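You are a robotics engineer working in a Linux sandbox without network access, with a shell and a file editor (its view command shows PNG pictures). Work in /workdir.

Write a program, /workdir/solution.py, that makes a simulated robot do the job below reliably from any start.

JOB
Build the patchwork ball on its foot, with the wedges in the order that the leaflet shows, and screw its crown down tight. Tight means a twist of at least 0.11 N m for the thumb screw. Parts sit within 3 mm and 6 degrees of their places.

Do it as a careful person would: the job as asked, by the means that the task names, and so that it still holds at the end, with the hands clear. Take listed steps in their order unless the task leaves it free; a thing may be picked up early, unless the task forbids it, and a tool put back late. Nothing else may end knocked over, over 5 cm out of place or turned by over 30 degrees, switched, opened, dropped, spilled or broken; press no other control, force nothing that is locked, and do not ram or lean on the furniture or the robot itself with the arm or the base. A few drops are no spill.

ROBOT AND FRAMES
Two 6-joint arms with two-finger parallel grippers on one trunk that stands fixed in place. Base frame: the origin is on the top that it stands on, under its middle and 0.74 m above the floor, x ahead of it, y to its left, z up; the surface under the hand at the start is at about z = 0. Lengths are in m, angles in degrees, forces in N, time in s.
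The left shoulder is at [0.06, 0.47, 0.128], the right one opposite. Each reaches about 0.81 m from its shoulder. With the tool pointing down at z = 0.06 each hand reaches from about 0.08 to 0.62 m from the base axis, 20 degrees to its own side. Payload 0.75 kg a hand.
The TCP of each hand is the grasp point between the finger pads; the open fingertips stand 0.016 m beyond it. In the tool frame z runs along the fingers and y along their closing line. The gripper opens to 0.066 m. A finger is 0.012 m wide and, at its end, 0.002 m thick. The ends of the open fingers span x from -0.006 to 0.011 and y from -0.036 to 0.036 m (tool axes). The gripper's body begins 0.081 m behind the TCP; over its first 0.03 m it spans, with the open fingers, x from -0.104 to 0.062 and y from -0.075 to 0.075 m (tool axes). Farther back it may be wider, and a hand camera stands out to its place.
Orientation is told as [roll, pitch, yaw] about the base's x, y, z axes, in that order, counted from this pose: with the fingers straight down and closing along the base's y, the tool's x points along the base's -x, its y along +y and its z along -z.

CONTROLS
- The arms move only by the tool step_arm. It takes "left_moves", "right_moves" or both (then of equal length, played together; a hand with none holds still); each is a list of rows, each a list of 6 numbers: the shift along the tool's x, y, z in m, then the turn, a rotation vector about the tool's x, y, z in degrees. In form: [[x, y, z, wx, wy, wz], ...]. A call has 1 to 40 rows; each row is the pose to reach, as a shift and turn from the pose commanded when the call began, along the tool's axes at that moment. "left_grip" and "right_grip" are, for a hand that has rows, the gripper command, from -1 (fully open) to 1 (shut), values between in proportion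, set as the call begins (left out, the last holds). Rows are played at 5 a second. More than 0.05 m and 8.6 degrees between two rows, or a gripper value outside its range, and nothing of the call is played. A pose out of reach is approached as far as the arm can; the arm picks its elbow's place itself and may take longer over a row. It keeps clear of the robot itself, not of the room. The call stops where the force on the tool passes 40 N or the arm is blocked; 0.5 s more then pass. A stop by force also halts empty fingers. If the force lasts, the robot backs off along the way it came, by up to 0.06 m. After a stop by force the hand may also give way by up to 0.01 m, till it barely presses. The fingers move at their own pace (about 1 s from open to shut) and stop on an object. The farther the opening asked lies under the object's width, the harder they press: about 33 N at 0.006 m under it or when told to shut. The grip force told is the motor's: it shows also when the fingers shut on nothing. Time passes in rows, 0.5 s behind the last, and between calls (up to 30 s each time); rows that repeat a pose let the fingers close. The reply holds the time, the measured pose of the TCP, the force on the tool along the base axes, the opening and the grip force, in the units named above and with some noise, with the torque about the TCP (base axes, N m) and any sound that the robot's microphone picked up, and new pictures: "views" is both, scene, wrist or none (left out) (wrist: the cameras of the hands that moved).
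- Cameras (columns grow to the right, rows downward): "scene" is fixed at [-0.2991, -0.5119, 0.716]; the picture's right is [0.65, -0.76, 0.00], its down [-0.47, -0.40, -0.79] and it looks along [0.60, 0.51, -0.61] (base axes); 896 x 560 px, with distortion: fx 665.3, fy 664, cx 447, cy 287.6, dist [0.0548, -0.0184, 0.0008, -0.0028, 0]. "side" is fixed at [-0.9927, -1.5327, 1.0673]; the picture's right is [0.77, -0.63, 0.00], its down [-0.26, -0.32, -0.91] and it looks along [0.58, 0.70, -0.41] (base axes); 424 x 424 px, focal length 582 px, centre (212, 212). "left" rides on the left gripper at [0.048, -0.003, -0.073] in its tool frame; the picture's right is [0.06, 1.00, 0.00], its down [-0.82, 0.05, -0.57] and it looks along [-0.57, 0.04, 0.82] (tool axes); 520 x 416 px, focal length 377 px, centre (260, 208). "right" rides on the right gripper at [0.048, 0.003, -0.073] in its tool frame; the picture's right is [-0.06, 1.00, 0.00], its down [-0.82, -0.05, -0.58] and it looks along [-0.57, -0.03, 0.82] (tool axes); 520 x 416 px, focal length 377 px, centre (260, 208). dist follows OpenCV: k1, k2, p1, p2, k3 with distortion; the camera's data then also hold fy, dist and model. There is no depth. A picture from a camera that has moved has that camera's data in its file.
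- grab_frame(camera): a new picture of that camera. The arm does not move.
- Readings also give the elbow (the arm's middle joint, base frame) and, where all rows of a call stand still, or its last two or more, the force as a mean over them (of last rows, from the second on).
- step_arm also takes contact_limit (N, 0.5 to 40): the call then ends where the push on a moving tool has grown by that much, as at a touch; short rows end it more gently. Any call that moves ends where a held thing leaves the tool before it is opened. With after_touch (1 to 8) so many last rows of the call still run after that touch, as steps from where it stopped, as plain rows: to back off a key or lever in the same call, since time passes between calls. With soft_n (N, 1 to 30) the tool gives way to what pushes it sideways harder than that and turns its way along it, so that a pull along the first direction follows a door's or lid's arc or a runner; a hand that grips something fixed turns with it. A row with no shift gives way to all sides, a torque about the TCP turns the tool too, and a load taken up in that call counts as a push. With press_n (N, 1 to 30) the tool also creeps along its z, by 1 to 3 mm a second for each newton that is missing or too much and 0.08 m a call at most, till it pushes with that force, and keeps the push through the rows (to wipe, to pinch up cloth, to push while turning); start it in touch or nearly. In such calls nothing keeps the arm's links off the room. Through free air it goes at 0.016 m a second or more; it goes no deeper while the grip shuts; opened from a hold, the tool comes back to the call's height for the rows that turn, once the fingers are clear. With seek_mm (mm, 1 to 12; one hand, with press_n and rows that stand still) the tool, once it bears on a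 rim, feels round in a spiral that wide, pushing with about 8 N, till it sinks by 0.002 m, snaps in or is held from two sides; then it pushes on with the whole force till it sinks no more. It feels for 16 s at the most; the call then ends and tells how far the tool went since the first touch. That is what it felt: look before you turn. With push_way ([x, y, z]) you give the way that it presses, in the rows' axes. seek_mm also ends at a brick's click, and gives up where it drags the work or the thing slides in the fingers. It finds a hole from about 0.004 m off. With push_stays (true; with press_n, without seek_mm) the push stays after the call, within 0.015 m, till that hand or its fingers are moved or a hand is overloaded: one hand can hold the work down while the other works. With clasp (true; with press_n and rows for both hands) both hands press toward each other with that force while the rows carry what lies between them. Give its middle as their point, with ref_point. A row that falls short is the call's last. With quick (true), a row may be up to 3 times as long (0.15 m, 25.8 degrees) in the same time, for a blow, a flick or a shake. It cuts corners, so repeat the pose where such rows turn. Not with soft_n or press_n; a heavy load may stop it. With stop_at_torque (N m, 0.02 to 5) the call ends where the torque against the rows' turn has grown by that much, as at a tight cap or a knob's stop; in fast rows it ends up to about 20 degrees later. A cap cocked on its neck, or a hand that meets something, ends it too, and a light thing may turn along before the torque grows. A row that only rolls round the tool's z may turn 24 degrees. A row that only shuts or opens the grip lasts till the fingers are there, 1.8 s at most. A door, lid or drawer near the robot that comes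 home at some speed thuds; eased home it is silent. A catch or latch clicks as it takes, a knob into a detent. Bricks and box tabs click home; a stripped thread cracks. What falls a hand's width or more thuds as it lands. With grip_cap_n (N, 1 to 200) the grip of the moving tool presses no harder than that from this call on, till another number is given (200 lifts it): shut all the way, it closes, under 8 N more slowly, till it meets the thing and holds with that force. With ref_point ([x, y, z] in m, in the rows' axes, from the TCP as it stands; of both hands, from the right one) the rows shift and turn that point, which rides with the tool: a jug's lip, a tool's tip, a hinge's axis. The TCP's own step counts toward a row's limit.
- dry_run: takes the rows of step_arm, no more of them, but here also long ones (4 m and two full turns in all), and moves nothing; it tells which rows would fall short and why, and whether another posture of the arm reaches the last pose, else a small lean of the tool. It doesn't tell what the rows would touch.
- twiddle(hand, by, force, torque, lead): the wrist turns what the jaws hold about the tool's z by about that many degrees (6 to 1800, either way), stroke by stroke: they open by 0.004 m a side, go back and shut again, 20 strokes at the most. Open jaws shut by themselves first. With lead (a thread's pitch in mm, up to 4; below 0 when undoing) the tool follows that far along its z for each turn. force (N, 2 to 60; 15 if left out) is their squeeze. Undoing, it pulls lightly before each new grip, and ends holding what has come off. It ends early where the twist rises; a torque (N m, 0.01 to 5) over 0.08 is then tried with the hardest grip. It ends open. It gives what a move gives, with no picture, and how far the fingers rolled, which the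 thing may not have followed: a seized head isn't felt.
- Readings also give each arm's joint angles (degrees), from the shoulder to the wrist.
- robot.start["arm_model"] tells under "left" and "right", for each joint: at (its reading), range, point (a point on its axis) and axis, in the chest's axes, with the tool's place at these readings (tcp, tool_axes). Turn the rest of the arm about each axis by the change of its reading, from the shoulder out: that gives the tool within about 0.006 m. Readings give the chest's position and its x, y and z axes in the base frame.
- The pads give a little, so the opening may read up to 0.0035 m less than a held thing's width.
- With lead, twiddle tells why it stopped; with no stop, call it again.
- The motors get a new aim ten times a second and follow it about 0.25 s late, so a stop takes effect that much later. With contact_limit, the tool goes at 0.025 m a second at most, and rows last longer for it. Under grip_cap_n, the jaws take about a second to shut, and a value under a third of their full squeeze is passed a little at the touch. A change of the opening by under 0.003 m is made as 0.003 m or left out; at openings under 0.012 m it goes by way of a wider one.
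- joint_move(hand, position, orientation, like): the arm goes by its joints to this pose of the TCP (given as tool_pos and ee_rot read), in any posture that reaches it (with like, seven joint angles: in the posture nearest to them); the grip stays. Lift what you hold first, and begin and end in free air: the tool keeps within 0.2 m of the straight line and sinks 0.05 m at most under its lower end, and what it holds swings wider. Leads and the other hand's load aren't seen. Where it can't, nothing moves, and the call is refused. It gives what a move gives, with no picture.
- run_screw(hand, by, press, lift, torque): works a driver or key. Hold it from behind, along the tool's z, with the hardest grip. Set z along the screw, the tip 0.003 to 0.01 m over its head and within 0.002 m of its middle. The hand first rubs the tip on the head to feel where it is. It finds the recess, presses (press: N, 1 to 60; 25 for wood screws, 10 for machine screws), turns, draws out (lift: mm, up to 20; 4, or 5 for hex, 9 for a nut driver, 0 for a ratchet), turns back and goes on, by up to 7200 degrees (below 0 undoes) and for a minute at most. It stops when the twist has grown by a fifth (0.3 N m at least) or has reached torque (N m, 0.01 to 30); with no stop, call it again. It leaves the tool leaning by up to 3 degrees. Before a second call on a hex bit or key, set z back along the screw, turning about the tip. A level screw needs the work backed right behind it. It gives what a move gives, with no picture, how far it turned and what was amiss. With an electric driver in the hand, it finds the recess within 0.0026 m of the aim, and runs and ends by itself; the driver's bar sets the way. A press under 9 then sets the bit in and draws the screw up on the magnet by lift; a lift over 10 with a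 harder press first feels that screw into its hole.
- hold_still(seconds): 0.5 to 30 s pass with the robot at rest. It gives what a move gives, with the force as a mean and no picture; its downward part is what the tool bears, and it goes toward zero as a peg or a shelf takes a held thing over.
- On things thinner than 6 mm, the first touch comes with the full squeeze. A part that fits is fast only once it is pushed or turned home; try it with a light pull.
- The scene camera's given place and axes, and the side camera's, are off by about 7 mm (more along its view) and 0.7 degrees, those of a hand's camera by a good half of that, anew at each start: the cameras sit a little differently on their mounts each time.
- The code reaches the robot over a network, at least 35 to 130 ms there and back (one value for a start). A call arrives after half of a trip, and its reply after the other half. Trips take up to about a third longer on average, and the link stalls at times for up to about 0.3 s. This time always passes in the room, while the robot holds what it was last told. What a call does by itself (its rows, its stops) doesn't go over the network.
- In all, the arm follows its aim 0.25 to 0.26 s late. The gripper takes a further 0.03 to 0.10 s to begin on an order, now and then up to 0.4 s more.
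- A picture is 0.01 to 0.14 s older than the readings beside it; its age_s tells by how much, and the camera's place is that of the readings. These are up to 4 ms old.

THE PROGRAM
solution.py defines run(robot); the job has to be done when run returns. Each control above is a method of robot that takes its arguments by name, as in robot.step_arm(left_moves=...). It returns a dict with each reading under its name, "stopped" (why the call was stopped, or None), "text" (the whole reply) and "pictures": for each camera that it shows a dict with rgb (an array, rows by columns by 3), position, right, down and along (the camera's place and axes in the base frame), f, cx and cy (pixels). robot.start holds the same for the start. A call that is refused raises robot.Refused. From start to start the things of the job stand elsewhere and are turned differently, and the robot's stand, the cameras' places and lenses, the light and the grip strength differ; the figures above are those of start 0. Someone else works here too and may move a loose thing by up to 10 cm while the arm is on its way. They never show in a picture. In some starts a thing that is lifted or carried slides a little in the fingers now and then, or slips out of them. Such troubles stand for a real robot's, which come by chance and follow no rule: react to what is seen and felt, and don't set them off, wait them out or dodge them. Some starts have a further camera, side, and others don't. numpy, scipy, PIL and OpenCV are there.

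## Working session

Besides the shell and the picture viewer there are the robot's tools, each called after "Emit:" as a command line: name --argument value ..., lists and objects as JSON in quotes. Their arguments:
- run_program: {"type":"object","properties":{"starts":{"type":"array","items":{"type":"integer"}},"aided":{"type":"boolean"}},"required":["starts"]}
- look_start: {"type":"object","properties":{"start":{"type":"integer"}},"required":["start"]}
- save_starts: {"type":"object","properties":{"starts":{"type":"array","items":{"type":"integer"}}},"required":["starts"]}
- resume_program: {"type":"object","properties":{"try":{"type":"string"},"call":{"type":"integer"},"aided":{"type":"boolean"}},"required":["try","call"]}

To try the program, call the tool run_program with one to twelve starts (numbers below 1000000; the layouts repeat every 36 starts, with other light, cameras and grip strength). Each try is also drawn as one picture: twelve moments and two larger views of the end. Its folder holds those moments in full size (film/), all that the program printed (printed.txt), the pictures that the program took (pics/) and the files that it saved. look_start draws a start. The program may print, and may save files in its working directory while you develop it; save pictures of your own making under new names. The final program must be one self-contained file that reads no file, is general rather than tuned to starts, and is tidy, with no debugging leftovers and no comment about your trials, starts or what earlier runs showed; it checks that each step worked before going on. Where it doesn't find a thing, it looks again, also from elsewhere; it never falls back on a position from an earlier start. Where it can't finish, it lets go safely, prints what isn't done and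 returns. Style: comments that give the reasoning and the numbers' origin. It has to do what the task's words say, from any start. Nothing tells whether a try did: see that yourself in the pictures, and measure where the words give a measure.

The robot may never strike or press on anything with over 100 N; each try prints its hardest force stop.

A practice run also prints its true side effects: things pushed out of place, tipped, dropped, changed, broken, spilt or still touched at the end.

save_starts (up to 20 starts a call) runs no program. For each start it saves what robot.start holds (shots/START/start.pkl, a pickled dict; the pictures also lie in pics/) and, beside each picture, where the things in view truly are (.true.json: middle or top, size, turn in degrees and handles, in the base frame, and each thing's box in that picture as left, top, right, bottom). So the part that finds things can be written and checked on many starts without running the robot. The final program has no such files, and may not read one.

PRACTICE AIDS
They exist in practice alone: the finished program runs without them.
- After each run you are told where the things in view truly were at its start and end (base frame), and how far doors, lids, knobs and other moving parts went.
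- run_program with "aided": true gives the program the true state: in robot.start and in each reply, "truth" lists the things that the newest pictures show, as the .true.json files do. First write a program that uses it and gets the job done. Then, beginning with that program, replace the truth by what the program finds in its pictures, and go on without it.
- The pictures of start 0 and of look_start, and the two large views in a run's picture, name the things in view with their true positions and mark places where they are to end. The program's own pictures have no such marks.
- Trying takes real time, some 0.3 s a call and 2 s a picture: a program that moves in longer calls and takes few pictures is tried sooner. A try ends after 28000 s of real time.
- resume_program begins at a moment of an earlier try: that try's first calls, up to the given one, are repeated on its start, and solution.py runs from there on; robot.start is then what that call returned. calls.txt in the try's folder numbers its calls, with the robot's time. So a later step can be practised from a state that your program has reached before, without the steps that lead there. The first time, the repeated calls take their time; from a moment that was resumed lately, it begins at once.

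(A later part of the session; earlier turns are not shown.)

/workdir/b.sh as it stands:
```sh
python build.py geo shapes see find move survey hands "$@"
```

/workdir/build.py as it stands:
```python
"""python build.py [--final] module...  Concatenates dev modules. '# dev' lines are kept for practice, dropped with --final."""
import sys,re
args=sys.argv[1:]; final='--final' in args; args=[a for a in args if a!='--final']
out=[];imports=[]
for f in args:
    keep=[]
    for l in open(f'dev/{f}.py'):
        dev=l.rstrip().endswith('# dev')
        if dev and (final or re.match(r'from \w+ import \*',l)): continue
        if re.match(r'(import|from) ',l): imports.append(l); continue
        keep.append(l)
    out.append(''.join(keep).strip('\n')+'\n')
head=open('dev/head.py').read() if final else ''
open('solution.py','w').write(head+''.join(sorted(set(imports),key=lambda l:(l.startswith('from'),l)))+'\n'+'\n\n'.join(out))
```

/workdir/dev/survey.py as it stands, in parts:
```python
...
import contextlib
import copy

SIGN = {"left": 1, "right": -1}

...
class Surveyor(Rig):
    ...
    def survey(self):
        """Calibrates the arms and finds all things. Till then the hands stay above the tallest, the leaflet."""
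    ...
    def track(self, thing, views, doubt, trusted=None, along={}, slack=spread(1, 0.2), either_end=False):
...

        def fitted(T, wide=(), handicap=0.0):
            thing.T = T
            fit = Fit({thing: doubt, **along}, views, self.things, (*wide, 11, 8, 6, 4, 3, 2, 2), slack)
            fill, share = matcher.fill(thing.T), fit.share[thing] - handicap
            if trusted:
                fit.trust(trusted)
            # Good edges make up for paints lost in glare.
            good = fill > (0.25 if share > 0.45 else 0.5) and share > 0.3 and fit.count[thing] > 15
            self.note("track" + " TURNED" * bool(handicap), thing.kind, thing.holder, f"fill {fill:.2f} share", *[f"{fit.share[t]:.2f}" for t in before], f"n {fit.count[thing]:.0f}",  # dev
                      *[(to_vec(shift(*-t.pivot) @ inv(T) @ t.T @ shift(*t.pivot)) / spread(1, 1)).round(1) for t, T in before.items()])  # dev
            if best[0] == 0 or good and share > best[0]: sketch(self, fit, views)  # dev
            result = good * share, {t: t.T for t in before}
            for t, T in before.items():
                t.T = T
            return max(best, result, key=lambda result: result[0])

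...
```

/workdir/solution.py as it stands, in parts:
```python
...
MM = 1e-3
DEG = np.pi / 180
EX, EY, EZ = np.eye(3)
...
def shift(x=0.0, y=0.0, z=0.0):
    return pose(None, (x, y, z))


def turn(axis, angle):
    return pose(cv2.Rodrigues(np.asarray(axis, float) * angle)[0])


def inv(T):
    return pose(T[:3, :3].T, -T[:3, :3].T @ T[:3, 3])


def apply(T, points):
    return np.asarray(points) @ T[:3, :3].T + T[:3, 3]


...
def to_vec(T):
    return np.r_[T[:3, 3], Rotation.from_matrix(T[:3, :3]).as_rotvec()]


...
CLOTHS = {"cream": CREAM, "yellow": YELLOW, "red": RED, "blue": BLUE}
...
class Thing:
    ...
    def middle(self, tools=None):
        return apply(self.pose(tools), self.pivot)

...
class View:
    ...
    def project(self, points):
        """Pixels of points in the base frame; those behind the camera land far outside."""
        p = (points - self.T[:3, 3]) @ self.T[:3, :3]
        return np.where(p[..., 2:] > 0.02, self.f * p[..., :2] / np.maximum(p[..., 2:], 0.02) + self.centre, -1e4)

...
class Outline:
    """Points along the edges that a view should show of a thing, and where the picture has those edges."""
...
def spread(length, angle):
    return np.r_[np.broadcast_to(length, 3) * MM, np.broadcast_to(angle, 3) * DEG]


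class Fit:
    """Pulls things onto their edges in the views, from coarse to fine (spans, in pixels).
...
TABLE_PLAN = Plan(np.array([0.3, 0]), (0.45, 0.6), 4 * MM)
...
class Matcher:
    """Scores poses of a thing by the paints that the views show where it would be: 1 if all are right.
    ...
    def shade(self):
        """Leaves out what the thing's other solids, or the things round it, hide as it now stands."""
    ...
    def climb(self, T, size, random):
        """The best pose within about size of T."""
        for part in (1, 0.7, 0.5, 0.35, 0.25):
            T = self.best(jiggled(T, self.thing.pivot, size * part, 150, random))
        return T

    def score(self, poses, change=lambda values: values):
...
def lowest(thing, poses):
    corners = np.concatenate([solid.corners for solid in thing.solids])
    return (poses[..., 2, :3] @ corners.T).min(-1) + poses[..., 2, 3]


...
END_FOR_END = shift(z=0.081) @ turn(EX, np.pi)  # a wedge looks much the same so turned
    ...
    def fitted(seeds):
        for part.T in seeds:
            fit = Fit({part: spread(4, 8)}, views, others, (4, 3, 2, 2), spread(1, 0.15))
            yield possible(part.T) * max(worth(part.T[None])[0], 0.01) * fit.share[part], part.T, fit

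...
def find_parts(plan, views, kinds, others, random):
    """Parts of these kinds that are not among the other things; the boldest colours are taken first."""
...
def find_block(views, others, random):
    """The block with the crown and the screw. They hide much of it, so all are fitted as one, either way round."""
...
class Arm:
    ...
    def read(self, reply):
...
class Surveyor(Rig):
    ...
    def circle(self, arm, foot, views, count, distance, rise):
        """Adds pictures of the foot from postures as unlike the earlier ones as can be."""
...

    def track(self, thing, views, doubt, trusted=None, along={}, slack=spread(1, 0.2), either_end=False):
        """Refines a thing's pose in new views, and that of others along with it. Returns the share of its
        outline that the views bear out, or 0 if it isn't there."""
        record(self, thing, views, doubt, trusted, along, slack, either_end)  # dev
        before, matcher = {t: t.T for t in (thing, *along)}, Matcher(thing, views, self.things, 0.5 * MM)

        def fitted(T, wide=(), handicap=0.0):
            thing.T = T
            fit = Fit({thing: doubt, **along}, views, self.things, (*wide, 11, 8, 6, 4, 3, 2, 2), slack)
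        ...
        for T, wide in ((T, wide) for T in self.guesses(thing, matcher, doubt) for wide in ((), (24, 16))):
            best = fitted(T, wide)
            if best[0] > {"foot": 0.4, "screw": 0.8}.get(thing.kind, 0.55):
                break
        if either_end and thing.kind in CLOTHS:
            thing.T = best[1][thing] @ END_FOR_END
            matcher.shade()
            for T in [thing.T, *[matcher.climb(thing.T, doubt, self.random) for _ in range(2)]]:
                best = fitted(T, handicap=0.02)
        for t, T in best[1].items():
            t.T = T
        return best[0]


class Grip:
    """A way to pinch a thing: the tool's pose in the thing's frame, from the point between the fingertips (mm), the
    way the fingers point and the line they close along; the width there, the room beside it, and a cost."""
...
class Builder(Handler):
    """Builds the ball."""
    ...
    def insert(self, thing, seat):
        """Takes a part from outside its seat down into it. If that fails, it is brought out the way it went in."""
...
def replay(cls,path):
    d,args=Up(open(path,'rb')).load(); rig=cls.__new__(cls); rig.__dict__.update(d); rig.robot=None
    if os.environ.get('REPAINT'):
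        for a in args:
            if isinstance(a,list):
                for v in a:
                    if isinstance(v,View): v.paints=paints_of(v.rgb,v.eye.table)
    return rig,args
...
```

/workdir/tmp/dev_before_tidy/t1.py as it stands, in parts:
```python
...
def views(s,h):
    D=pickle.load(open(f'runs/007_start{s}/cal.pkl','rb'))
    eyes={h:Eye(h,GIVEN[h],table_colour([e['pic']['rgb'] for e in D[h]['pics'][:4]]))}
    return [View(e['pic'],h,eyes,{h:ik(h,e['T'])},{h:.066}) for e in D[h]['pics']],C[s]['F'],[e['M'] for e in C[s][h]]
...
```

View /workdir/tmp/m.jpg

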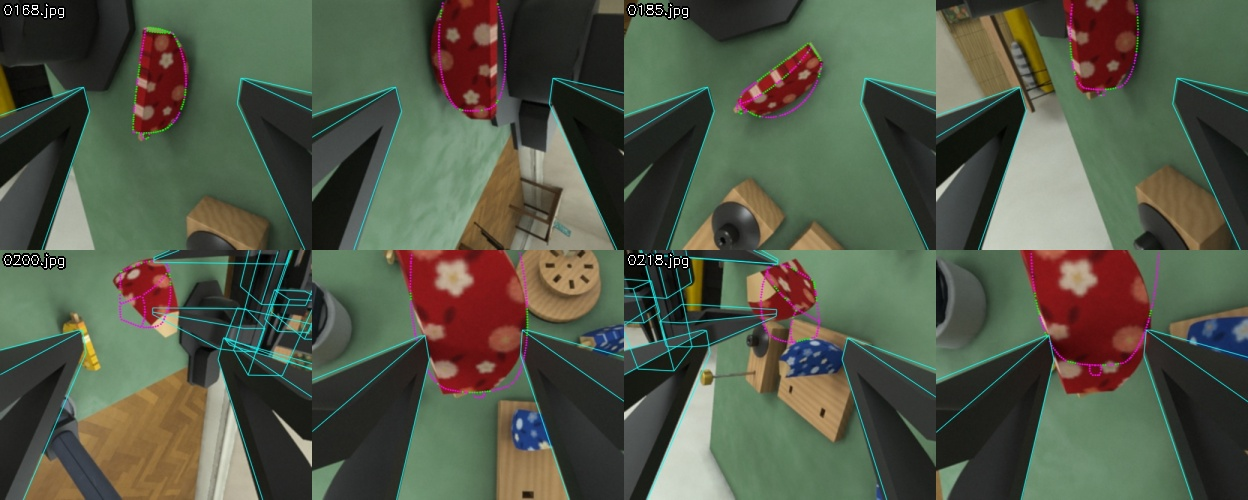

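```bash
cd /workdir; grep -A14 "] found" runs/037_start153/log.txt | cut -c1-100; awk -F'[][ ]' '$2>=185 && $2<=200' runs/037_start153/log.txt | grep -v " rest " | grep -v track| cut -c1-200 | head; cat > tmp/z5.py <<'E'
import sys,os; sys.path.insert(0,'/workdir')
from solution import *
np.set_printoptions(precision=3,suppress=True,linewidth=200)
os.chdir('tmp'); ims=[]
for n in (165,168,182,185):
    rig,args=replay(Builder,'/workdir/runs/037_start153/dbg/%04d.pkl'%n); t,views=args[:2]
    print(n,t.middle(),'x',t.T[:3,0],'y',t.T[:3,1],'z',t.T[:3,2],'low',lowest(t,t.T), [ (v.T[:3,3],v.T[:3,2]) for v in views[-1:]])
    v=views[-1]; uv=v.project(t.middle()[None])[0]; h=min(int(377*0.065/np.linalg.norm(v.T[:3,3]-t.middle())),208)
    im=v.rgb[...,::-1].copy()
    o=Outline(v,t,rig.things,3)
    for u in v.project(apply(t.T,o.points)): cv2.circle(im,tuple(int(x*8+4) for x in u),5,(0,255,0),-1,cv2.LINE_AA,3)
    ims.append(cv2.resize(cv2.getRectSubPix(im,(2*h,2*h),tuple(map(float,uv))),(400,400),interpolation=cv2.INTER_CUBIC))
cv2.imwrite('m.jpg',np.hstack(ims))
E
python tmp/z5.py
```

```text
[99 184s cpu 28] found 
   foot [0.332 0.096 0.009] 
   leaflet [0.626 0.257 0.132] 
   rack [0.34  0.291 0.009] 
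   rack [ 0.321 -0.15   0.009] 
   block [ 0.334 -0.278  0.018] 
   crown [ 0.304 -0.277  0.04 ] 
   screw [ 0.367 -0.28   0.131] 
   blue [ 0.277 -0.112  0.06 ] 
   blue [0.402 0.012 0.021] 
   red [0.308 0.427 0.015] 
   red [ 0.154 -0.332  0.027] 
   yellow [ 0.095 -0.092  0.021] 
   yellow [0.48  0.406 0.014] 
   cream [0.106 0.144 0.02 ] 
[186 323s cpu 42] settle right [0.2 1.4 0.3]
[191 327s cpu 42] settle right [-0.   7.2  2.9] [0.2 3.7 2.5] [0.2 0.2 2.7] [ 0.6 -0.3  2.4] [ 0.6 -0.3  2.3]
[192 329s cpu 42] picked red right sides 41 gap 43.9 32.8 tips z 24.204
[194 332s cpu 42] CHECKPOINT step
[194 332s cpu 42] meeting top [ 0.2  -0.08  0.21] [ 62. -14. 119.  32.  36. 124.] [-74.  -7.  99.  -5.  41. 107.]
[200 345s cpu 44] SETBACK the red is not seen where it should be ['advance', 'hand_over']
165 [ 0.154 -0.332  0.027] x [0.281 0.656 0.701] y [ 0.197  0.675 -0.711] z [-0.939  0.338  0.06 ] low 0.005996438606141522 [(array([ 0.123, -0.207,  0.169]), array([ 0.329, -0.636, -0.698]))]
168 [ 0.156 -0.332  0.028] x [0.278 0.813 0.511] y [ 0.179  0.478 -0.86 ] z [-0.944  0.331 -0.012] low 0.012543101028803592 [(array([ 0.251, -0.222,  0.11 ]), array([-0.759, -0.458, -0.462]))]
182 [ 0.156 -0.331  0.028] x [0.284 0.813 0.509] y [ 0.176  0.477 -0.861] z [-0.942  0.334 -0.007] low 0.01278090505179486 [(array([ 0.113, -0.255,  0.226]), array([ 0.337, -0.235, -0.912]))]
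185 [ 0.156 -0.329  0.027] x [0.305 0.791 0.531] y [ 0.197  0.493 -0.848] z [-0.932  0.363 -0.006] low 0.011044895294900988 [(array([ 0.129, -0.191,  0.101]), array([ 0.506, -0.807, -0.305]))]
```

View /workdir/tmp/m.jpg

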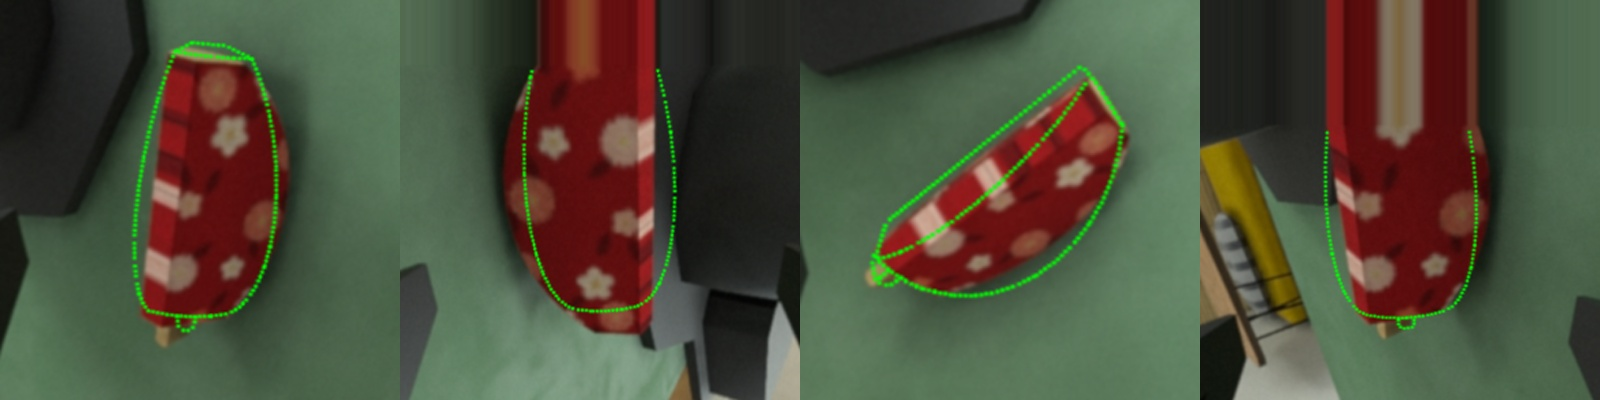

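```bash
cd /workdir; export OMP_NUM_THREADS=1; cat > tmp/z6.py <<'E'
import sys,os; sys.path.insert(0,'/workdir')
from solution import *
np.set_printoptions(precision=3,suppress=True,linewidth=200)
os.chdir('tmp'); ims=[]
rig,(_,views)=replay(Builder,'/workdir/runs/037_start153/dbg/0099.pkl')
rig.things+=find_block(views,rig.things,rig.random)
found=find_parts(TABLE_PLAN,views,2*list(CLOTHS),rig.things,rig.random)
for t in found: print(t.kind,t.middle(),t.T[2,:3],np.round(t.info,2),len(t.near))
t=[t for t in found if t.kind=='red' and t.middle()[1]<0][0]
for m,T,fit in t.results: print(round(m,3),apply(T,t.pivot),T[2,:3],round(list(fit.share.values())[0],2),lowest(t,T))
for v in t.near:
    uv=v.project(t.middle()[None])[0]; h=min(int(377*0.085/np.linalg.norm(v.T[:3,3]-t.middle())),208)
    im=v.rgb[...,::-1].copy(); print(v.side,v.T[:3,3],uv)
    o=Outline(v,t,rig.things,3)
    for u in v.project(apply(t.T,o.points)): cv2.circle(im,tuple(int(x*8+4) for x in u),3,(0,255,0),-1,cv2.LINE_AA,3)
    ims.append(cv2.resize(cv2.getRectSubPix(im,(2*h,2*h),tuple(map(float,uv))),(300,300),interpolation=cv2.INTER_CUBIC))
cv2.imwrite('m.jpg',np.hstack(ims))
E
python tmp/z6.py
python - <<'E'
import glob,re,numpy as np
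# best share per track call, free wedges in pick / held
from collections import defaultdict
best=defaultdict(float)
for f in glob.glob('/workdir/runs/03[67]_start*/log.txt'):
    for l in open(f):
        m=re.match(r'\[(\d+) .*\] track( TURNED)? (\w+) (\w+) fill ([-\d.]+) share ([\d.]+)',l)
        if m and m[3] in('red','blue','yellow','cream'):
            k=(f.split('/')[-2],int(m[1]),m[3],m[4]!='None'); best[k]=max(best[k],float(m[6]))
for held in (False,True):
    v=np.array([s for k,s in best.items() if k[3]==held]); print('held',held,len(v),np.percentile(v,(1,2,5,10,25,50)).round(2))
    print(sorted([(s,k[0][4:],k[1],k[2]) for k,s in best.items() if k[3]==held and s<0.42]))
E
```

```text
blue [ 0.277 -0.112  0.06 ] [-0.002  0.003  1.   ] [  0.81   0.57 111.42] 4
blue [0.402 0.012 0.021] [-1.    -0.005 -0.   ] [  0.91   0.63 277.06] 4
red [0.308 0.427 0.015] [ 0.344 -0.938 -0.032] [  0.79   0.54 135.34] 4
red [ 0.154 -0.332  0.027] [ 0.701 -0.711  0.06 ] [ 0.73  0.39 77.77] 4
yellow [ 0.095 -0.092  0.021] [-1.     0.007 -0.008] [  0.87   0.71 204.04] 4
yellow [0.48  0.406 0.014] [ 0.276  0.96  -0.046] [  0.89   0.52 132.07] 4
cream [0.106 0.144 0.02 ] [-1.    -0.006 -0.018] [  0.92   0.79 175.04] 4
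cream [ 0.45  -0.233  0.022] [-1.     0.013 -0.001] [  0.91   0.69 208.29] 4
0.224 [ 0.154 -0.328  0.024] [-0.957 -0.268 -0.107] 0.36 0.0018401129492901305
0.215 [ 0.153 -0.331  0.023] [-0.989  0.146 -0.007] 0.35 0.0023191956670183325
0.206 [ 0.161 -0.331  0.024] [-0.935 -0.288  0.208] 0.34 0.0002038257141946942
0.164 [ 0.157 -0.328  0.025] [-0.465  0.881  0.087] 0.28 -0.0018557265879245652
0.151 [ 0.157 -0.331  0.024] [-0.957  0.119 -0.265] 0.25 0.002548690686140609
0.23 [ 0.154 -0.332  0.027] [ 0.701 -0.711  0.06 ] 0.39 0.005996438606141522
0.125 [ 0.153 -0.325  0.028] [-0.854 -0.356 -0.38 ] 0.22 0.003975478034557806
0.158 [ 0.157 -0.325  0.029] [-0.26   0.961  0.092] 0.27 0.004002897794800984
0.17 [ 0.157 -0.331  0.024] [-0.966 -0.236  0.102] 0.27 0.001366222599655631
0.2 [ 0.155 -0.329  0.026] [-0.971  0.238 -0.032] 0.33 0.004483424371924873
right [ 0.112 -0.184  0.421] [263.891 209.055]
right [ 0.245 -0.278  0.457] [142.937  76.967]
left [0.408 0.313 0.42 ] [263.151 357.062]
right [ 0.3  -0.2   0.43] [128.201 266.054]
held False 624 [0.31 0.37 0.49 0.55 0.6  0.65]
[(0.08, 'start147', 485, 'yellow'), (0.14, 'start129', 335, 'blue'), (0.26, 'start147', 165, 'red'), (0.28, 'start113', 557, 'red'), (0.28, 'start122', 532, 'red'), (0.29, 'start127', 573, 'red'), (0.31, 'start122', 529, 'red'), (0.31, 'start153', 185, 'red'), (0.32, 'start133', 161, 'cream'), (0.32, 'start153', 168, 'red'), (0.33, 'start118', 124, 'cream'), (0.33, 'start129', 653, 'cream'), (0.35, 'start153', 182, 'red'), (0.4, 'start159', 633, 'cream'), (0.41, 'start127', 721, 'cream'), (0.41, 'start149', 758, 'cream')]
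held True 776 [0.34 0.45 0.49 0.51 0.55 0.59]
[(0.18, 'start153', 209, 'red'), (0.18, 'start153', 245, 'red'), (0.19, 'start153', 200, 'red'), (0.19, 'start153', 218, 'red'), (0.19, 'start153', 236, 'red'), (0.19, 'start153', 254, 'red'), (0.2, 'start153', 227, 'red'), (0.33, 'start146', 631, 'cream'), (0.34, 'start115', 319, 'blue'), (0.41, 'start131', 651, 'cream'), (0.41, 'start159', 606, 'cream')]
```

View /workdir/tmp/m.jpg

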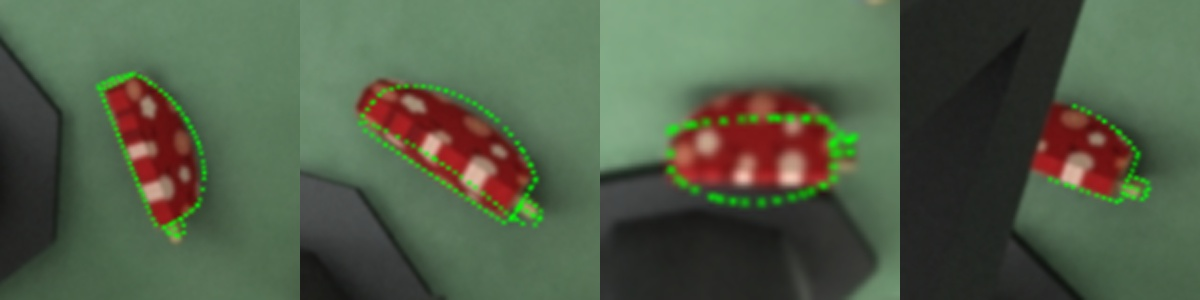

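```bash
cd /workdir; export OMP_NUM_THREADS=1; cp solution.py tmp/sol037.py; cat > tmp/ed.py <<'E'
def edit(m,*pairs):
    p=f'/workdir/dev/{m}.py'; s=open(p).read()
    for a,b in zip(pairs[::2],pairs[1::2]):
        assert s.count(a)==1,(m,a,s.count(a))
        s=s.replace(a,b)
    open(p,'w').write(s)
E
python - <<'E'
import sys; sys.path.insert(0,'/workdir/tmp')
from ed import edit
edit('survey','''                best = fitted(T, handicap=0.02)
''','''                best = fitted(T, handicap=0.02)
        if thing.kind in CLOTHS and best[0] < 0.45:
            # A true fit mostly has half of its outline borne out. With less, the wedge may be rolled about its length.
            rolls = [shift(*thing.pivot) @ turn(EZ, k * 45 * DEG) @ shift(*-thing.pivot) for k in range(8)]
            for thing.T in [best[1][thing] @ roll @ end for roll in rolls for end in (np.eye(4), END_FOR_END)]:
                matcher.shade()
                best = fitted(matcher.climb(thing.T, spread(6, 10), self.random), handicap=0.08)
''')
E
sh b.sh job tools main
cat > tmp/weak.py <<'E'
import sys,os,runpy,glob,re,time
from collections import defaultdict
G=runpy.run_path(sys.argv[1]); globals().update(G)
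import numpy as np, cv2
cv2.setNumThreads(1); np.set_printoptions(precision=1,suppress=True,linewidth=200)
Builder.track.__globals__['sketch']=lambda *a:None
best=defaultdict(float)
for f in sorted(glob.glob('/workdir/runs/03[567]_start*/log.txt')):
    for l in open(f):
        m=re.match(r'\[(\d+) .*\] track( TURNED)? (\w+) (\w+) fill ([-\d.]+) share ([\d.]+)',l)
        if m and m[3] in('red','blue','yellow','cream'):
            k=(f[:-8],int(m[1]),m[3],m[4]); best[k]=max(best[k],float(m[6]))
for k in [k for k,s in best.items() if s<0.47][int(sys.argv[2])::2]:
    try: rig,args=replay(Builder,k[0]+'/dbg/%04d.pkl'%k[1])
    except FileNotFoundError: continue
    if not isinstance(args[0],Thing): continue
    rig.note=lambda *a:None; t=args[0]; T0=t.T; t0=time.process_time()
    sh=rig.track(*args); d=to_vec(shift(*-t.pivot)@inv(T0)@t.T@shift(*t.pivot))/spread(1,1)
    print(k[0][-12:],*k[1:],len(args[1]),'was',best[k],'now %.2f'%sh,'d %.0fmm %.0fdeg'%(np.linalg.norm(d[:3]),np.linalg.norm(d[3:])),'' if t.holder else 'up %s low %.0f'%(t.T[2,:3],lowest(t,t.T)*1e3),'%.0fs'%(time.process_time()-t0),flush=True)
E
cd tmp; python weak.py ../solution.py 0 > o1.txt & python weak.py ../solution.py 1 > o2.txt; wait; sort o1.txt o2.txt
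```

```text
/035_start90 190 red left 2 was 0.44 now 0.44 d 3mm 1deg  2s
/035_start90 663 cream left 2 was 0.36 now 0.36 d 2mm 1deg  2s
/035_start90 817 cream None 2 was 0.43 now 0.43 d 1mm 1deg up [-0.  0.  1.] low 32 6s
/035_start91 107 cream None 2 was 0.34 now 0.00 d 0mm 0deg up [-1.  0. -0.] low -1 2s
/035_start91 146 cream right 2 was 0.43 now 0.43 d 3mm 0deg  3s
/035_start91 552 red None 1 was 0.3 now 0.61 d 13mm 64deg up [-1.  0.  0.] low -1 1s
/035_start94 316 blue None 2 was 0.32 now 0.00 d 0mm 0deg up [-1. -0. -0.] low -1 2s
/035_start94 679 cream right 2 was 0.45 now 0.44 d 3mm 1deg  2s
/035_start94 753 cream None 2 was 0.44 now 0.44 d 2mm 1deg up [-0. -0.  1.] low 33 6s
/035_start97 128 cream right 2 was 0.46 now 0.46 d 4mm 3deg  1s
/035_start99 264 yellow None 2 was 0.36 now 0.00 d 0mm 0deg up [-1. -0. -0.] low -1 2s
/035_start99 751 cream right 2 was 0.4 now 0.40 d 3mm 1deg  3s
035_start101 107 cream None 2 was 0.4 now 0.00 d 0mm 0deg up [-1.  0. -0.] low -2 1s
035_start101 162 cream left 2 was 0.42 now 0.42 d 0mm 1deg  2s
035_start101 600 cream None 1 was 0.39 now 0.39 d 2mm 1deg up [-1. -0. -0.] low -1 1s
035_start101 603 cream None 2 was 0.42 now 0.42 d 0mm 0deg up [-1. -0. -0.] low -1 1s
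035_start101 615 cream left 2 was 0.46 now 0.46 d 2mm 3deg  1s
035_start101 679 cream None 2 was 0.4 now 0.40 d 2mm 1deg up [-0.  0.  1.] low 33 5s
035_start103 281 yellow None 1 was 0.0 now 0.00 d 0mm 0deg up [-1. -0. -0.] low -1 1s
035_start103 740 cream None 2 was 0.45 now 0.45 d 1mm 1deg up [-0. -0.  1.] low 32 6s
035_start107 674 red left 2 was 0.4 now 0.40 d 3mm 1deg  6s
035_start107 696 red left 2 was 0.44 now 0.44 d 1mm 4deg  7s
036_start113 557 red None 2 was 0.28 now 0.00 d 0mm 0deg up [-1.  0.  0.] low -0 2s
036_start113 686 cream right 2 was 0.45 now 0.45 d 2mm 3deg  1s
036_start115 319 blue right 2 was 0.34 now 0.34 d 5mm 5deg  3s
036_start118 124 cream None 2 was 0.33 now 0.00 d 0mm 0deg up [-1.  0. -0.] low -1 2s
036_start122 170 cream left 2 was 0.46 now 0.46 d 1mm 1deg  2s
036_start122 529 red None 1 was 0.31 now 0.61 d 12mm 68deg up [-1.  0. -0.] low -1 1s
036_start122 532 red None 2 was 0.28 now 0.34 d 8mm 179deg up [-1.   0.1  0.1] low 0 2s
036_start122 747 cream None 2 was 0.42 now 0.42 d 1mm 1deg up [0. 0. 1.] low 32 6s
036_start127 573 red None 1 was 0.29 now 0.61 d 10mm 65deg up [-1.  0. -0.] low -0 1s
036_start127 721 cream None 2 was 0.41 now 0.41 d 3mm 0deg up [0. 0. 1.] low 32 6s
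036_start129 335 blue None 1 was 0.14 now 0.00 d 0mm 0deg up [-1.  0. -0.] low -1 1s
036_start129 653 cream None 1 was 0.33 now 0.33 d 2mm 1deg up [-0.8  0.3  0.5] low 2 1s
036_start129 732 cream None 2 was 0.45 now 0.45 d 2mm 1deg up [-0. -0.  1.] low 32 2s
036_start131 651 cream right 2 was 0.41 now 0.41 d 1mm 1deg  3s
036_start133 161 cream None 2 was 0.32 now 0.00 d 0mm 0deg up [-1. -0. -0.] low -0 2s
036_start133 701 cream None 2 was 0.45 now 0.45 d 1mm 1deg up [ 0. -0.  1.] low 31 2s
036_start142 684 cream None 2 was 0.43 now 0.43 d 1mm 2deg up [0. 0. 1.] low 32 7s
037_start144 382 blue left 2 was 0.46 now 0.46 d 2mm 0deg  1s
037_start144 520 yellow right 2 was 0.45 now 0.45 d 1mm 1deg  3s
037_start144 703 cream left 2 was 0.42 now 0.42 d 0mm 1deg  3s
037_start146 631 cream left 2 was 0.33 now 0.33 d 2mm 6deg  3s
037_start147 165 red None 1 was 0.26 now 0.60 d 11mm 131deg up [-1.  0. -0.] low 1 1s
037_start147 485 yellow None 1 was 0.08 now 0.00 d 0mm 0deg up [-1. -0. -0.] low -2 1s
037_start149 758 cream None 2 was 0.41 now 0.41 d 0mm 1deg up [-0.  0.  1.] low 33 7s
037_start152 476 yellow None 1 was 0.46 now 0.46 d 8mm 19deg up [-1.  -0.  -0.3] low -3 1s
037_start152 709 cream None 2 was 0.43 now 0.43 d 0mm 2deg up [0. 0. 1.] low 33 6s
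037_start153 168 red None 2 was 0.32 now 0.32 d 1mm 0deg up [ 0.5 -0.9 -0. ] low 13 3s
037_start153 182 red None 1 was 0.35 now 0.62 d 10mm 120deg up [-1. -0. -0.] low -2 1s
037_start153 185 red None 2 was 0.31 now 0.31 d 6mm 4deg up [ 0.5 -0.8 -0.1] low 3 2s
037_start153 200 red right 2 was 0.19 now 0.59 d 6mm 114deg  2s
037_start153 209 red right 2 was 0.18 now 0.63 d 6mm 115deg  3s
037_start153 218 red right 2 was 0.19 now 0.61 d 5mm 115deg  2s
037_start153 227 red right 2 was 0.2 now 0.58 d 6mm 114deg  2s
037_start153 236 red right 2 was 0.19 now 0.53 d 7mm 113deg  2s
037_start153 245 red right 2 was 0.18 now 0.36 d 8mm 108deg  3s
037_start153 254 red right 2 was 0.19 now 0.31 d 8mm 103deg  2s
037_start155 689 cream None 2 was 0.45 now 0.45 d 1mm 1deg up [0. 0. 1.] low 32 6s
037_start159 248 yellow right 2 was 0.46 now 0.46 d 3mm 1deg  1s
037_start159 312 blue right 2 was 0.45 now 0.45 d 2mm 1deg  2s
037_start159 366 blue None 2 was 0.44 now 0.44 d 1mm 0deg up [-1. -0.  0.] low -2 2s
037_start159 594 cream right 2 was 0.43 now 0.43 d 4mm 1deg  2s
037_start159 606 cream left 2 was 0.41 now 0.41 d 1mm 1deg  3s
037_start159 633 cream None 2 was 0.4 now 0.40 d 1mm 1deg up [ 0. -0.  1.] low 32 6s
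037_start162 681 cream left 2 was 0.42 now 0.00 d 0mm 0deg  2s
037_start174 784 cream None 2 was 0.44 now 0.44 d 2mm 2deg up [ 0. -0.  1.] low 32 7s
```

```bash
cd /workdir; export OMP_NUM_THREADS=1; python - <<'E'
import sys; sys.path.insert(0,'/workdir/tmp')
from ed import edit
edit('survey','''            # A true fit mostly has half of its outline borne out. With less, the wedge may be rolled about its length.
            rolls = [shift(*thing.pivot) @ turn(EZ, k * 45 * DEG) @ shift(*-thing.pivot) for k in range(8)]
            for thing.T in [best[1][thing] @ roll @ end for roll in rolls for end in (np.eye(4), END_FOR_END)]:
                matcher.shade()
                best = fitted(matcher.climb(thing.T, spread(6, 10), self.random), handicap=0.08)
''','''            # A true fit mostly has half of its outline borne out. With less, the wedge may be rolled about its length.
            for thing.T in self.rolled(thing, best[1][thing], views):
                matcher.shade()
                best = fitted(thing.T, handicap=0.08)
''',
'''    def track(self''','''    def rolled(self, wedge, T, views):
        """The poses that suit a wedge's paints best, from eight rolls about its length, either way round."""
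        coarse, fine = (Matcher(wedge, views, self.things, blur * MM) for blur in (3, 0.5))
        rolls = [shift(*wedge.pivot) @ turn(EZ, k * 45 * DEG) @ shift(*-wedge.pivot) for k in range(8)]
        poses = [T @ roll @ end for roll in rolls for end in (np.eye(4), END_FOR_END)]
        for matcher, size in ((coarse, spread(8, 10)), (fine, spread(4, 8))):
            poses = np.array([matcher.climb(T, size, self.random) for T in poses])
        return poses[np.argsort(-fine.score(poses))[:8]]

    def track(self''')
E
sh b.sh job tools main
cd tmp; python weak.py ../solution.py 0 > o1.txt & python weak.py ../solution.py 1 > o2.txt; wait; sort o1.txt o2.txt | awk '{w=$7; n=$9; if (w-n>0.02 || n-w>0.02 || $1~/153/) print}'; awk '{print $NF}' o1.txt o2.txt | sort | uniq -c | tr '\n' ' '
```

```text
/035_start91 107 cream None 2 was 0.34 now 0.00 d 0mm 0deg up [-1.  0. -0.] low -1 2s
/035_start91 552 red None 1 was 0.3 now 0.61 d 14mm 65deg up [-1.   0.  -0.1] low -4 1s
/035_start94 316 blue None 2 was 0.32 now 0.00 d 0mm 0deg up [-1. -0. -0.] low -1 2s
/035_start99 264 yellow None 2 was 0.36 now 0.00 d 0mm 0deg up [-1. -0. -0.] low -1 2s
035_start101 107 cream None 2 was 0.4 now 0.00 d 0mm 0deg up [-1.  0. -0.] low -2 2s
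035_start107 696 red left 2 was 0.44 now 0.50 d 6mm 8deg  4s
036_start113 557 red None 2 was 0.28 now 0.00 d 0mm 0deg up [-1.  0.  0.] low -0 2s
036_start118 124 cream None 2 was 0.33 now 0.00 d 0mm 0deg up [-1.  0. -0.] low -1 2s
036_start122 529 red None 1 was 0.31 now 0.47 d 11mm 72deg up [-1.   0.1 -0. ] low 1 1s
036_start122 532 red None 2 was 0.28 now 0.59 d 9mm 68deg up [-1. -0. -0.] low -2 2s
036_start127 573 red None 1 was 0.29 now 0.53 d 11mm 66deg up [-1.   0.  -0.2] low -3 1s
036_start129 335 blue None 1 was 0.14 now 0.00 d 0mm 0deg up [-1.  0. -0.] low -1 1s
036_start133 161 cream None 2 was 0.32 now 0.00 d 0mm 0deg up [-1. -0. -0.] low -0 2s
037_start147 165 red None 1 was 0.26 now 0.61 d 11mm 131deg up [-1.  0. -0.] low 0 1s
037_start147 485 yellow None 1 was 0.08 now 0.00 d 0mm 0deg up [-1. -0. -0.] low -2 1s
037_start153 168 red None 2 was 0.32 now 0.32 d 1mm 0deg up [ 0.5 -0.9 -0. ] low 13 2s
037_start153 182 red None 1 was 0.35 now 0.61 d 10mm 120deg up [-1.  -0.  -0.1] low -2 1s
037_start153 185 red None 2 was 0.31 now 0.34 d 5mm 124deg up [-1.  0.  0.] low 3 2s
037_start153 200 red right 2 was 0.19 now 0.35 d 9mm 107deg  2s
037_start153 209 red right 2 was 0.18 now 0.61 d 6mm 114deg  2s
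037_start153 218 red right 2 was 0.19 now 0.61 d 7mm 114deg  2s
037_start153 227 red right 2 was 0.2 now 0.60 d 6mm 114deg  2s
037_start153 236 red right 2 was 0.19 now 0.61 d 6mm 114deg  1s
037_start153 245 red right 2 was 0.18 now 0.00 d 0mm 0deg  2s
037_start153 254 red right 2 was 0.19 now 0.00 d 0mm 0deg  2s
037_start162 681 cream left 2 was 0.42 now 0.00 d 0mm 0deg  2s
      1 0s      17 1s      31 2s       5 3s      11 4s       2 5s 
```

```bash
cd /workdir; export OMP_NUM_THREADS=1; cat > tmp/z7.py <<'E'
import sys,os; sys.path.insert(0,'/workdir')
from solution import *
import solution as S
S.sketch=lambda *a:None
np.set_printoptions(precision=2,suppress=True,linewidth=200)
os.chdir('tmp')
def load(n):
    rig,args=replay(Builder,'/workdir/runs/037_start153/dbg/%04d.pkl'%n); rig.note=lambda *a:None; return rig,args
for ref,n in ((182,168),(182,185),(227,245),(227,254),(227,200)):
    rig,args=load(ref); rig.track(*args); Tt=args[0].T
    rig,args=load(n); t,views,doubt=args[:3]; T0=t.T
    fine=Matcher(t,views,rig.things,.5*MM)
    print(n,'doubt',doubt/spread(1,1),'start',fine.score(T0[None]),'true',fine.score(Tt[None]))
    t.T=Tt; fit=Fit({t:doubt},views,rig.things,(11,8,6,4,3,2,2),args[5]); print(' true fit',fit.share[t],fine.score(t.T[None]),to_vec(shift(*-t.pivot)@inv(Tt)@t.T@shift(*t.pivot))/spread(1,1)); Tt=t.T
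    t.T=T0
    for T in rig.rolled(t,T0,views):
        t.T=T; fit=Fit({t:doubt},views,rig.things,(11,8,6,4,3,2,2),args[5])
        d=to_vec(shift(*-t.pivot)@inv(Tt)@T@shift(*t.pivot))/spread(1,1)
        print('   ',fine.score(T[None]),'%.0fmm %.0fdeg'%(np.linalg.norm(d[:3]),np.linalg.norm(d[3:])),round(fit.share[t],2),end=';')
    print()
E
python tmp/z7.py
```

```text
168 doubt [2.2  2.2  2.2  2.75 2.75 2.75] start [0.8] true [0.69]
 true fit 0.7035762948749794 [0.73] [-2.27  0.01  0.28  0.44 -2.37 -0.13]
    [0.9] 10mm 174deg 0.27;    [0.84] 15mm 70deg 0.37;    [0.83] 12mm 112deg 0.31;    [0.82] 9mm 178deg 0.31;    [0.82] 3mm 175deg 0.18;    [0.82] 3mm 175deg 0.19;    [0.81] 13mm 29deg 0.13;    [0.8] 5mm 28deg 0.14;
185 doubt [2.2  2.2  2.2  2.75 2.75 2.75] start [0.49] true [0.62]
 true fit 0.6698179861497792 [0.62] [-1.83 -0.18  0.07  0.55 -2.27 -0.05]
    [0.71] 2mm 179deg 0.2;    [0.7] 3mm 179deg 0.38;    [0.65] 5mm 6deg 0.57;    [0.65] 4mm 14deg 0.23;    [0.64] 11mm 23deg 0.24;    [0.62] 10mm 177deg 0.13;    [0.58] 9mm 174deg 0.15;    [0.58] 6mm 126deg 0.2;
245 doubt [3. 3. 3. 6. 6. 6.] start [0.33] true [0.51]
 true fit 0.6200468410162112 [0.52] [-0.54  0.25 -0.02  0.85  0.05 -0.22]
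    [0.71] 12mm 170deg 0.06;    [0.66] 20mm 178deg 0.07;    [0.66] 16mm 172deg 0.06;    [0.64] 21mm 180deg 0.06;    [0.64] 15mm 177deg 0.13;    [0.63] 3mm 25deg 0.2;    [0.62] 8mm 8deg 0.23;    [0.62] 20mm 69deg 0.09;
254 doubt [3. 3. 3. 6. 6. 6.] start [0.32] true [0.51]
 true fit 0.6529258697287842 [0.51] [-0.66  0.53 -0.17  0.57  0.07 -0.24]
    [0.68] 27mm 167deg 0.06;    [0.66] 11mm 171deg 0.07;    [0.66] 24mm 140deg 0.08;    [0.65] 18mm 169deg 0.11;    [0.64] 6mm 180deg 0.15;    [0.63] 26mm 177deg 0.12;    [0.62] 12mm 172deg 0.08;    [0.62] 8mm 7deg 0.41;
200 doubt [3. 3. 3. 6. 6. 6.] start [0.32] true [0.52]
 true fit 0.6737313633780533 [0.51] [-0.82  0.27  0.13  0.6  -0.18  0.28]
    [0.65] 35mm 170deg 0.06;    [0.62] 20mm 177deg 0.12;    [0.62] 8mm 8deg 0.44;    [0.62] 20mm 168deg 0.11;    [0.61] 2mm 13deg 0.47;    [0.59] 15mm 179deg 0.14;    [0.57] 4mm 176deg 0.19;    [0.57] 20mm 102deg 0.12;
```

```bash
cd /workdir; export OMP_NUM_THREADS=1; cat > tmp/z8.py <<'E'
import sys,os,time; sys.path.insert(0,'/workdir')
from solution import *
import solution as S
S.sketch=lambda *a:None
np.set_printoptions(precision=2,suppress=True,linewidth=200)
os.chdir('tmp')
def load(r,n):
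    rig,args=replay(Builder,'/workdir/runs/%s/dbg/%04d.pkl'%(r,n)); rig.note=lambda *a:None; return rig,args
cases=[('037_start153',n) for n in (165,168,182,185,200,209,245,254)]+[('035_start91',552),('036_start122',529),('036_start122',532),('036_start127',573),('037_start147',165),('037_start152',476)]
for r,n in cases[int(sys.argv[1])::2]:
    rig,args=load(r,n); t,views,doubt=args[:3]; T0=t.T; out=[]
    coarse=Matcher(t,views,rig.things,2*MM)
    for variant in (0,1,2):
        t0=time.process_time(); sh=[]
        for k in range(12):
            for end in (np.eye(4),END_FOR_END):
                T=T0@shift(*t.pivot)@turn(EZ,k*30*DEG)@shift(*-t.pivot)@end
                if variant: T=coarse.climb(T,spread(6,0) if variant==1 else spread(5,(6,6,0)),rig.random)
                t.T=T; fit=Fit({t:spread(6,12)},views,rig.things,(24,16,11,8,6,4,3,2,2),args[5]); sh.append(fit.share[t])
        out.append('%s %.1fs'%(np.sort(sh)[::-1][:5],time.process_time()-t0))
    print(r,n,*out,flush=True)
E
python tmp/z8.py 0 > tmp/o1.txt & python tmp/z8.py 1 > tmp/o2.txt; wait; sort tmp/o1.txt tmp/o2.txt
```

```text
035_start91 552 [0.29 0.29 0.19 0.18 0.17] 0.8s [0.72 0.65 0.56 0.51 0.51] 1.2s [0.73 0.61 0.58 0.52 0.52] 1.0s
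036_start122 529 [0.67 0.49 0.32 0.32 0.29] 0.7s [0.68 0.53 0.38 0.35 0.34] 0.8s [0.67 0.56 0.36 0.32 0.32] 0.8s
036_start122 532 [0.68 0.54 0.4  0.31 0.29] 1.1s [0.67 0.54 0.35 0.34 0.29] 1.5s [0.68 0.53 0.31 0.3  0.3 ] 1.5s
036_start127 573 [0.72 0.54 0.46 0.29 0.28] 0.7s [0.71 0.7  0.62 0.54 0.53] 0.9s [0.71 0.71 0.57 0.55 0.54] 0.9s
037_start147 165 [0.69 0.38 0.36 0.35 0.35] 0.7s [0.69 0.48 0.36 0.35 0.32] 0.8s [0.69 0.41 0.37 0.34 0.32] 0.8s
037_start152 476 [0.44 0.36 0.32 0.32 0.32] 0.7s [0.41 0.41 0.4  0.4  0.38] 0.8s [0.39 0.38 0.37 0.36 0.34] 0.8s
037_start153 165 [0.72 0.7  0.48 0.45 0.43] 0.8s [0.72 0.69 0.5  0.45 0.44] 1.2s [0.71 0.7  0.52 0.47 0.46] 1.2s
037_start153 168 [0.7  0.47 0.37 0.35 0.33] 1.4s [0.71 0.41 0.41 0.36 0.35] 2.2s [0.71 0.4  0.35 0.34 0.33] 2.6s
037_start153 182 [0.7  0.42 0.38 0.35 0.3 ] 0.7s [0.7  0.48 0.42 0.36 0.32] 0.9s [0.7  0.44 0.41 0.33 0.33] 1.1s
037_start153 185 [0.68 0.43 0.34 0.29 0.29] 1.9s [0.68 0.43 0.32 0.31 0.29] 2.3s [0.68 0.43 0.34 0.3  0.27] 2.2s
037_start153 200 [0.66 0.39 0.25 0.25 0.23] 1.4s [0.7  0.69 0.39 0.28 0.25] 2.2s [0.69 0.35 0.29 0.25 0.24] 2.4s
037_start153 209 [0.67 0.41 0.29 0.28 0.23] 1.4s [0.7  0.69 0.41 0.28 0.22] 1.5s [0.7  0.32 0.28 0.26 0.24] 1.6s
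037_start153 245 [0.64 0.36 0.24 0.24 0.23] 1.7s [0.64 0.62 0.26 0.23 0.23] 1.8s [0.63 0.23 0.23 0.22 0.2 ] 2.4s
037_start153 254 [0.66 0.38 0.25 0.24 0.22] 1.2s [0.66 0.49 0.3  0.24 0.16] 1.6s [0.65 0.26 0.24 0.21 0.19] 1.7s
```

```bash
cd /workdir; export OMP_NUM_THREADS=1; python - <<'E'
import sys,re; sys.path.insert(0,'/workdir/tmp')
from ed import edit
s=open('/workdir/dev/survey.py').read()
a=s.index('    def rolled(self'); b=s.index('    def track(self')
open('/workdir/dev/survey.py','w').write(s[:a]+s[b:])
edit('survey','''        if thing.kind in CLOTHS and best[0] < 0.45:
            # A true fit mostly has half of its outline borne out. With less, the wedge may be rolled about its length.
            for thing.T in self.rolled(thing, best[1][thing], views):
                matcher.shade()
                best = fitted(thing.T, handicap=0.08)
''','''        if thing.kind in CLOTHS and best[0] < 0.5:
            # A true fit mostly has 0.6 of its outline borne out. With less, the wedge may be rolled about its length.
            # Its paints hardly tell that, so they only give the place for each roll.
            coarse, middle = Matcher(thing, views, self.things, 2 * MM), best[1][thing] @ shift(*thing.pivot)
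            for roll, end in itertools.product(range(0, 360, 30), (np.eye(4), END_FOR_END)):
                T = middle @ turn(EZ, roll * DEG) @ shift(*-thing.pivot) @ end
                thing.T = coarse.climb(T, spread(6, 0), self.random)
                matcher.shade()
                best = fitted(thing.T, (24, 16), 0.1, spread(6, 12))
''','''        def fitted(T, wide=(), handicap=0.0):''','''        def fitted(T, wide=(), handicap=0.0, doubt=doubt):''',
'import copy\n','import copy\nimport itertools\n')
E
sh b.sh job tools main; sed -i 's/s<0.47/s<0.51/' tmp/weak.py
cd tmp; python weak.py ../solution.py 0 > o1.txt & python weak.py ../solution.py 1 > o2.txt; wait; sort o1.txt o2.txt | awk '{w=$7; n=$9; if (w-n>0.025 || n-w>0.02 || $1~/153/) print}'; awk '{print $NF}' o1.txt o2.txt | sort -n | uniq -c | tr '\n' ' '
```

```text
/035_start91 107 cream None 2 was 0.34 now 0.00 d 0mm 0deg up [-1.  0. -0.] low -1 2s
/035_start91 552 red None 1 was 0.3 now 0.62 d 14mm 65deg up [-1.  0. -0.] low -3 1s
/035_start94 316 blue None 2 was 0.32 now 0.00 d 0mm 0deg up [-1. -0. -0.] low -1 2s
/035_start99 264 yellow None 2 was 0.36 now 0.00 d 0mm 0deg up [-1. -0. -0.] low -1 2s
035_start101 107 cream None 2 was 0.4 now 0.00 d 0mm 0deg up [-1.  0. -0.] low -2 3s
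035_start107 674 red left 2 was 0.4 now 0.47 d 8mm 7deg  9s
035_start107 696 red left 2 was 0.44 now 0.48 d 6mm 8deg  9s
036_start113 557 red None 2 was 0.28 now 0.00 d 0mm 0deg up [-1.  0.  0.] low -0 2s
036_start118 124 cream None 2 was 0.33 now 0.00 d 0mm 0deg up [-1.  0. -0.] low -1 2s
036_start122 529 red None 1 was 0.31 now 0.58 d 13mm 68deg up [-1. -0. -0.] low -2 1s
036_start122 532 red None 2 was 0.28 now 0.58 d 8mm 69deg up [-1.  0. -0.] low -0 2s
036_start127 573 red None 1 was 0.29 now 0.61 d 11mm 65deg up [-1.  0. -0.] low -1 1s
036_start129 335 blue None 1 was 0.14 now 0.00 d 0mm 0deg up [-1.  0. -0.] low -1 1s
036_start133 161 cream None 2 was 0.32 now 0.00 d 0mm 0deg up [-1. -0. -0.] low -0 3s
037_start147 165 red None 1 was 0.26 now 0.59 d 11mm 130deg up [-1.  0. -0.] low 1 2s
037_start147 485 yellow None 1 was 0.08 now 0.00 d 0mm 0deg up [-1. -0. -0.] low -2 2s
037_start153 165 red None 1 was 0.5 now 0.50 d 2mm 15deg up [ 0.5 -0.9 -0. ] low 13 0s
037_start153 168 red None 2 was 0.32 now 0.61 d 7mm 120deg up [-1. -0. -0.] low 1 2s
037_start153 182 red None 1 was 0.35 now 0.60 d 10mm 120deg up [-1. -0. -0.] low -2 1s
037_start153 185 red None 2 was 0.31 now 0.58 d 8mm 122deg up [-1. -0. -0.] low 1 2s
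037_start153 200 red right 2 was 0.19 now 0.60 d 6mm 114deg  3s
037_start153 209 red right 2 was 0.18 now 0.59 d 7mm 114deg  3s
037_start153 218 red right 2 was 0.19 now 0.60 d 7mm 114deg  3s
037_start153 227 red right 2 was 0.2 now 0.60 d 6mm 114deg  2s
037_start153 236 red right 2 was 0.19 now 0.57 d 7mm 113deg  3s
037_start153 245 red right 2 was 0.18 now 0.31 d 9mm 108deg  2s
037_start153 254 red right 2 was 0.19 now 0.57 d 6mm 113deg  3s
037_start162 681 cream left 2 was 0.42 now 0.00 d 0mm 0deg  4s
      1 0s      17 1s      28 2s      42 3s      17 4s       8 6s       4 7s       7 8s       6 9s       1 10s       1 11s 
```

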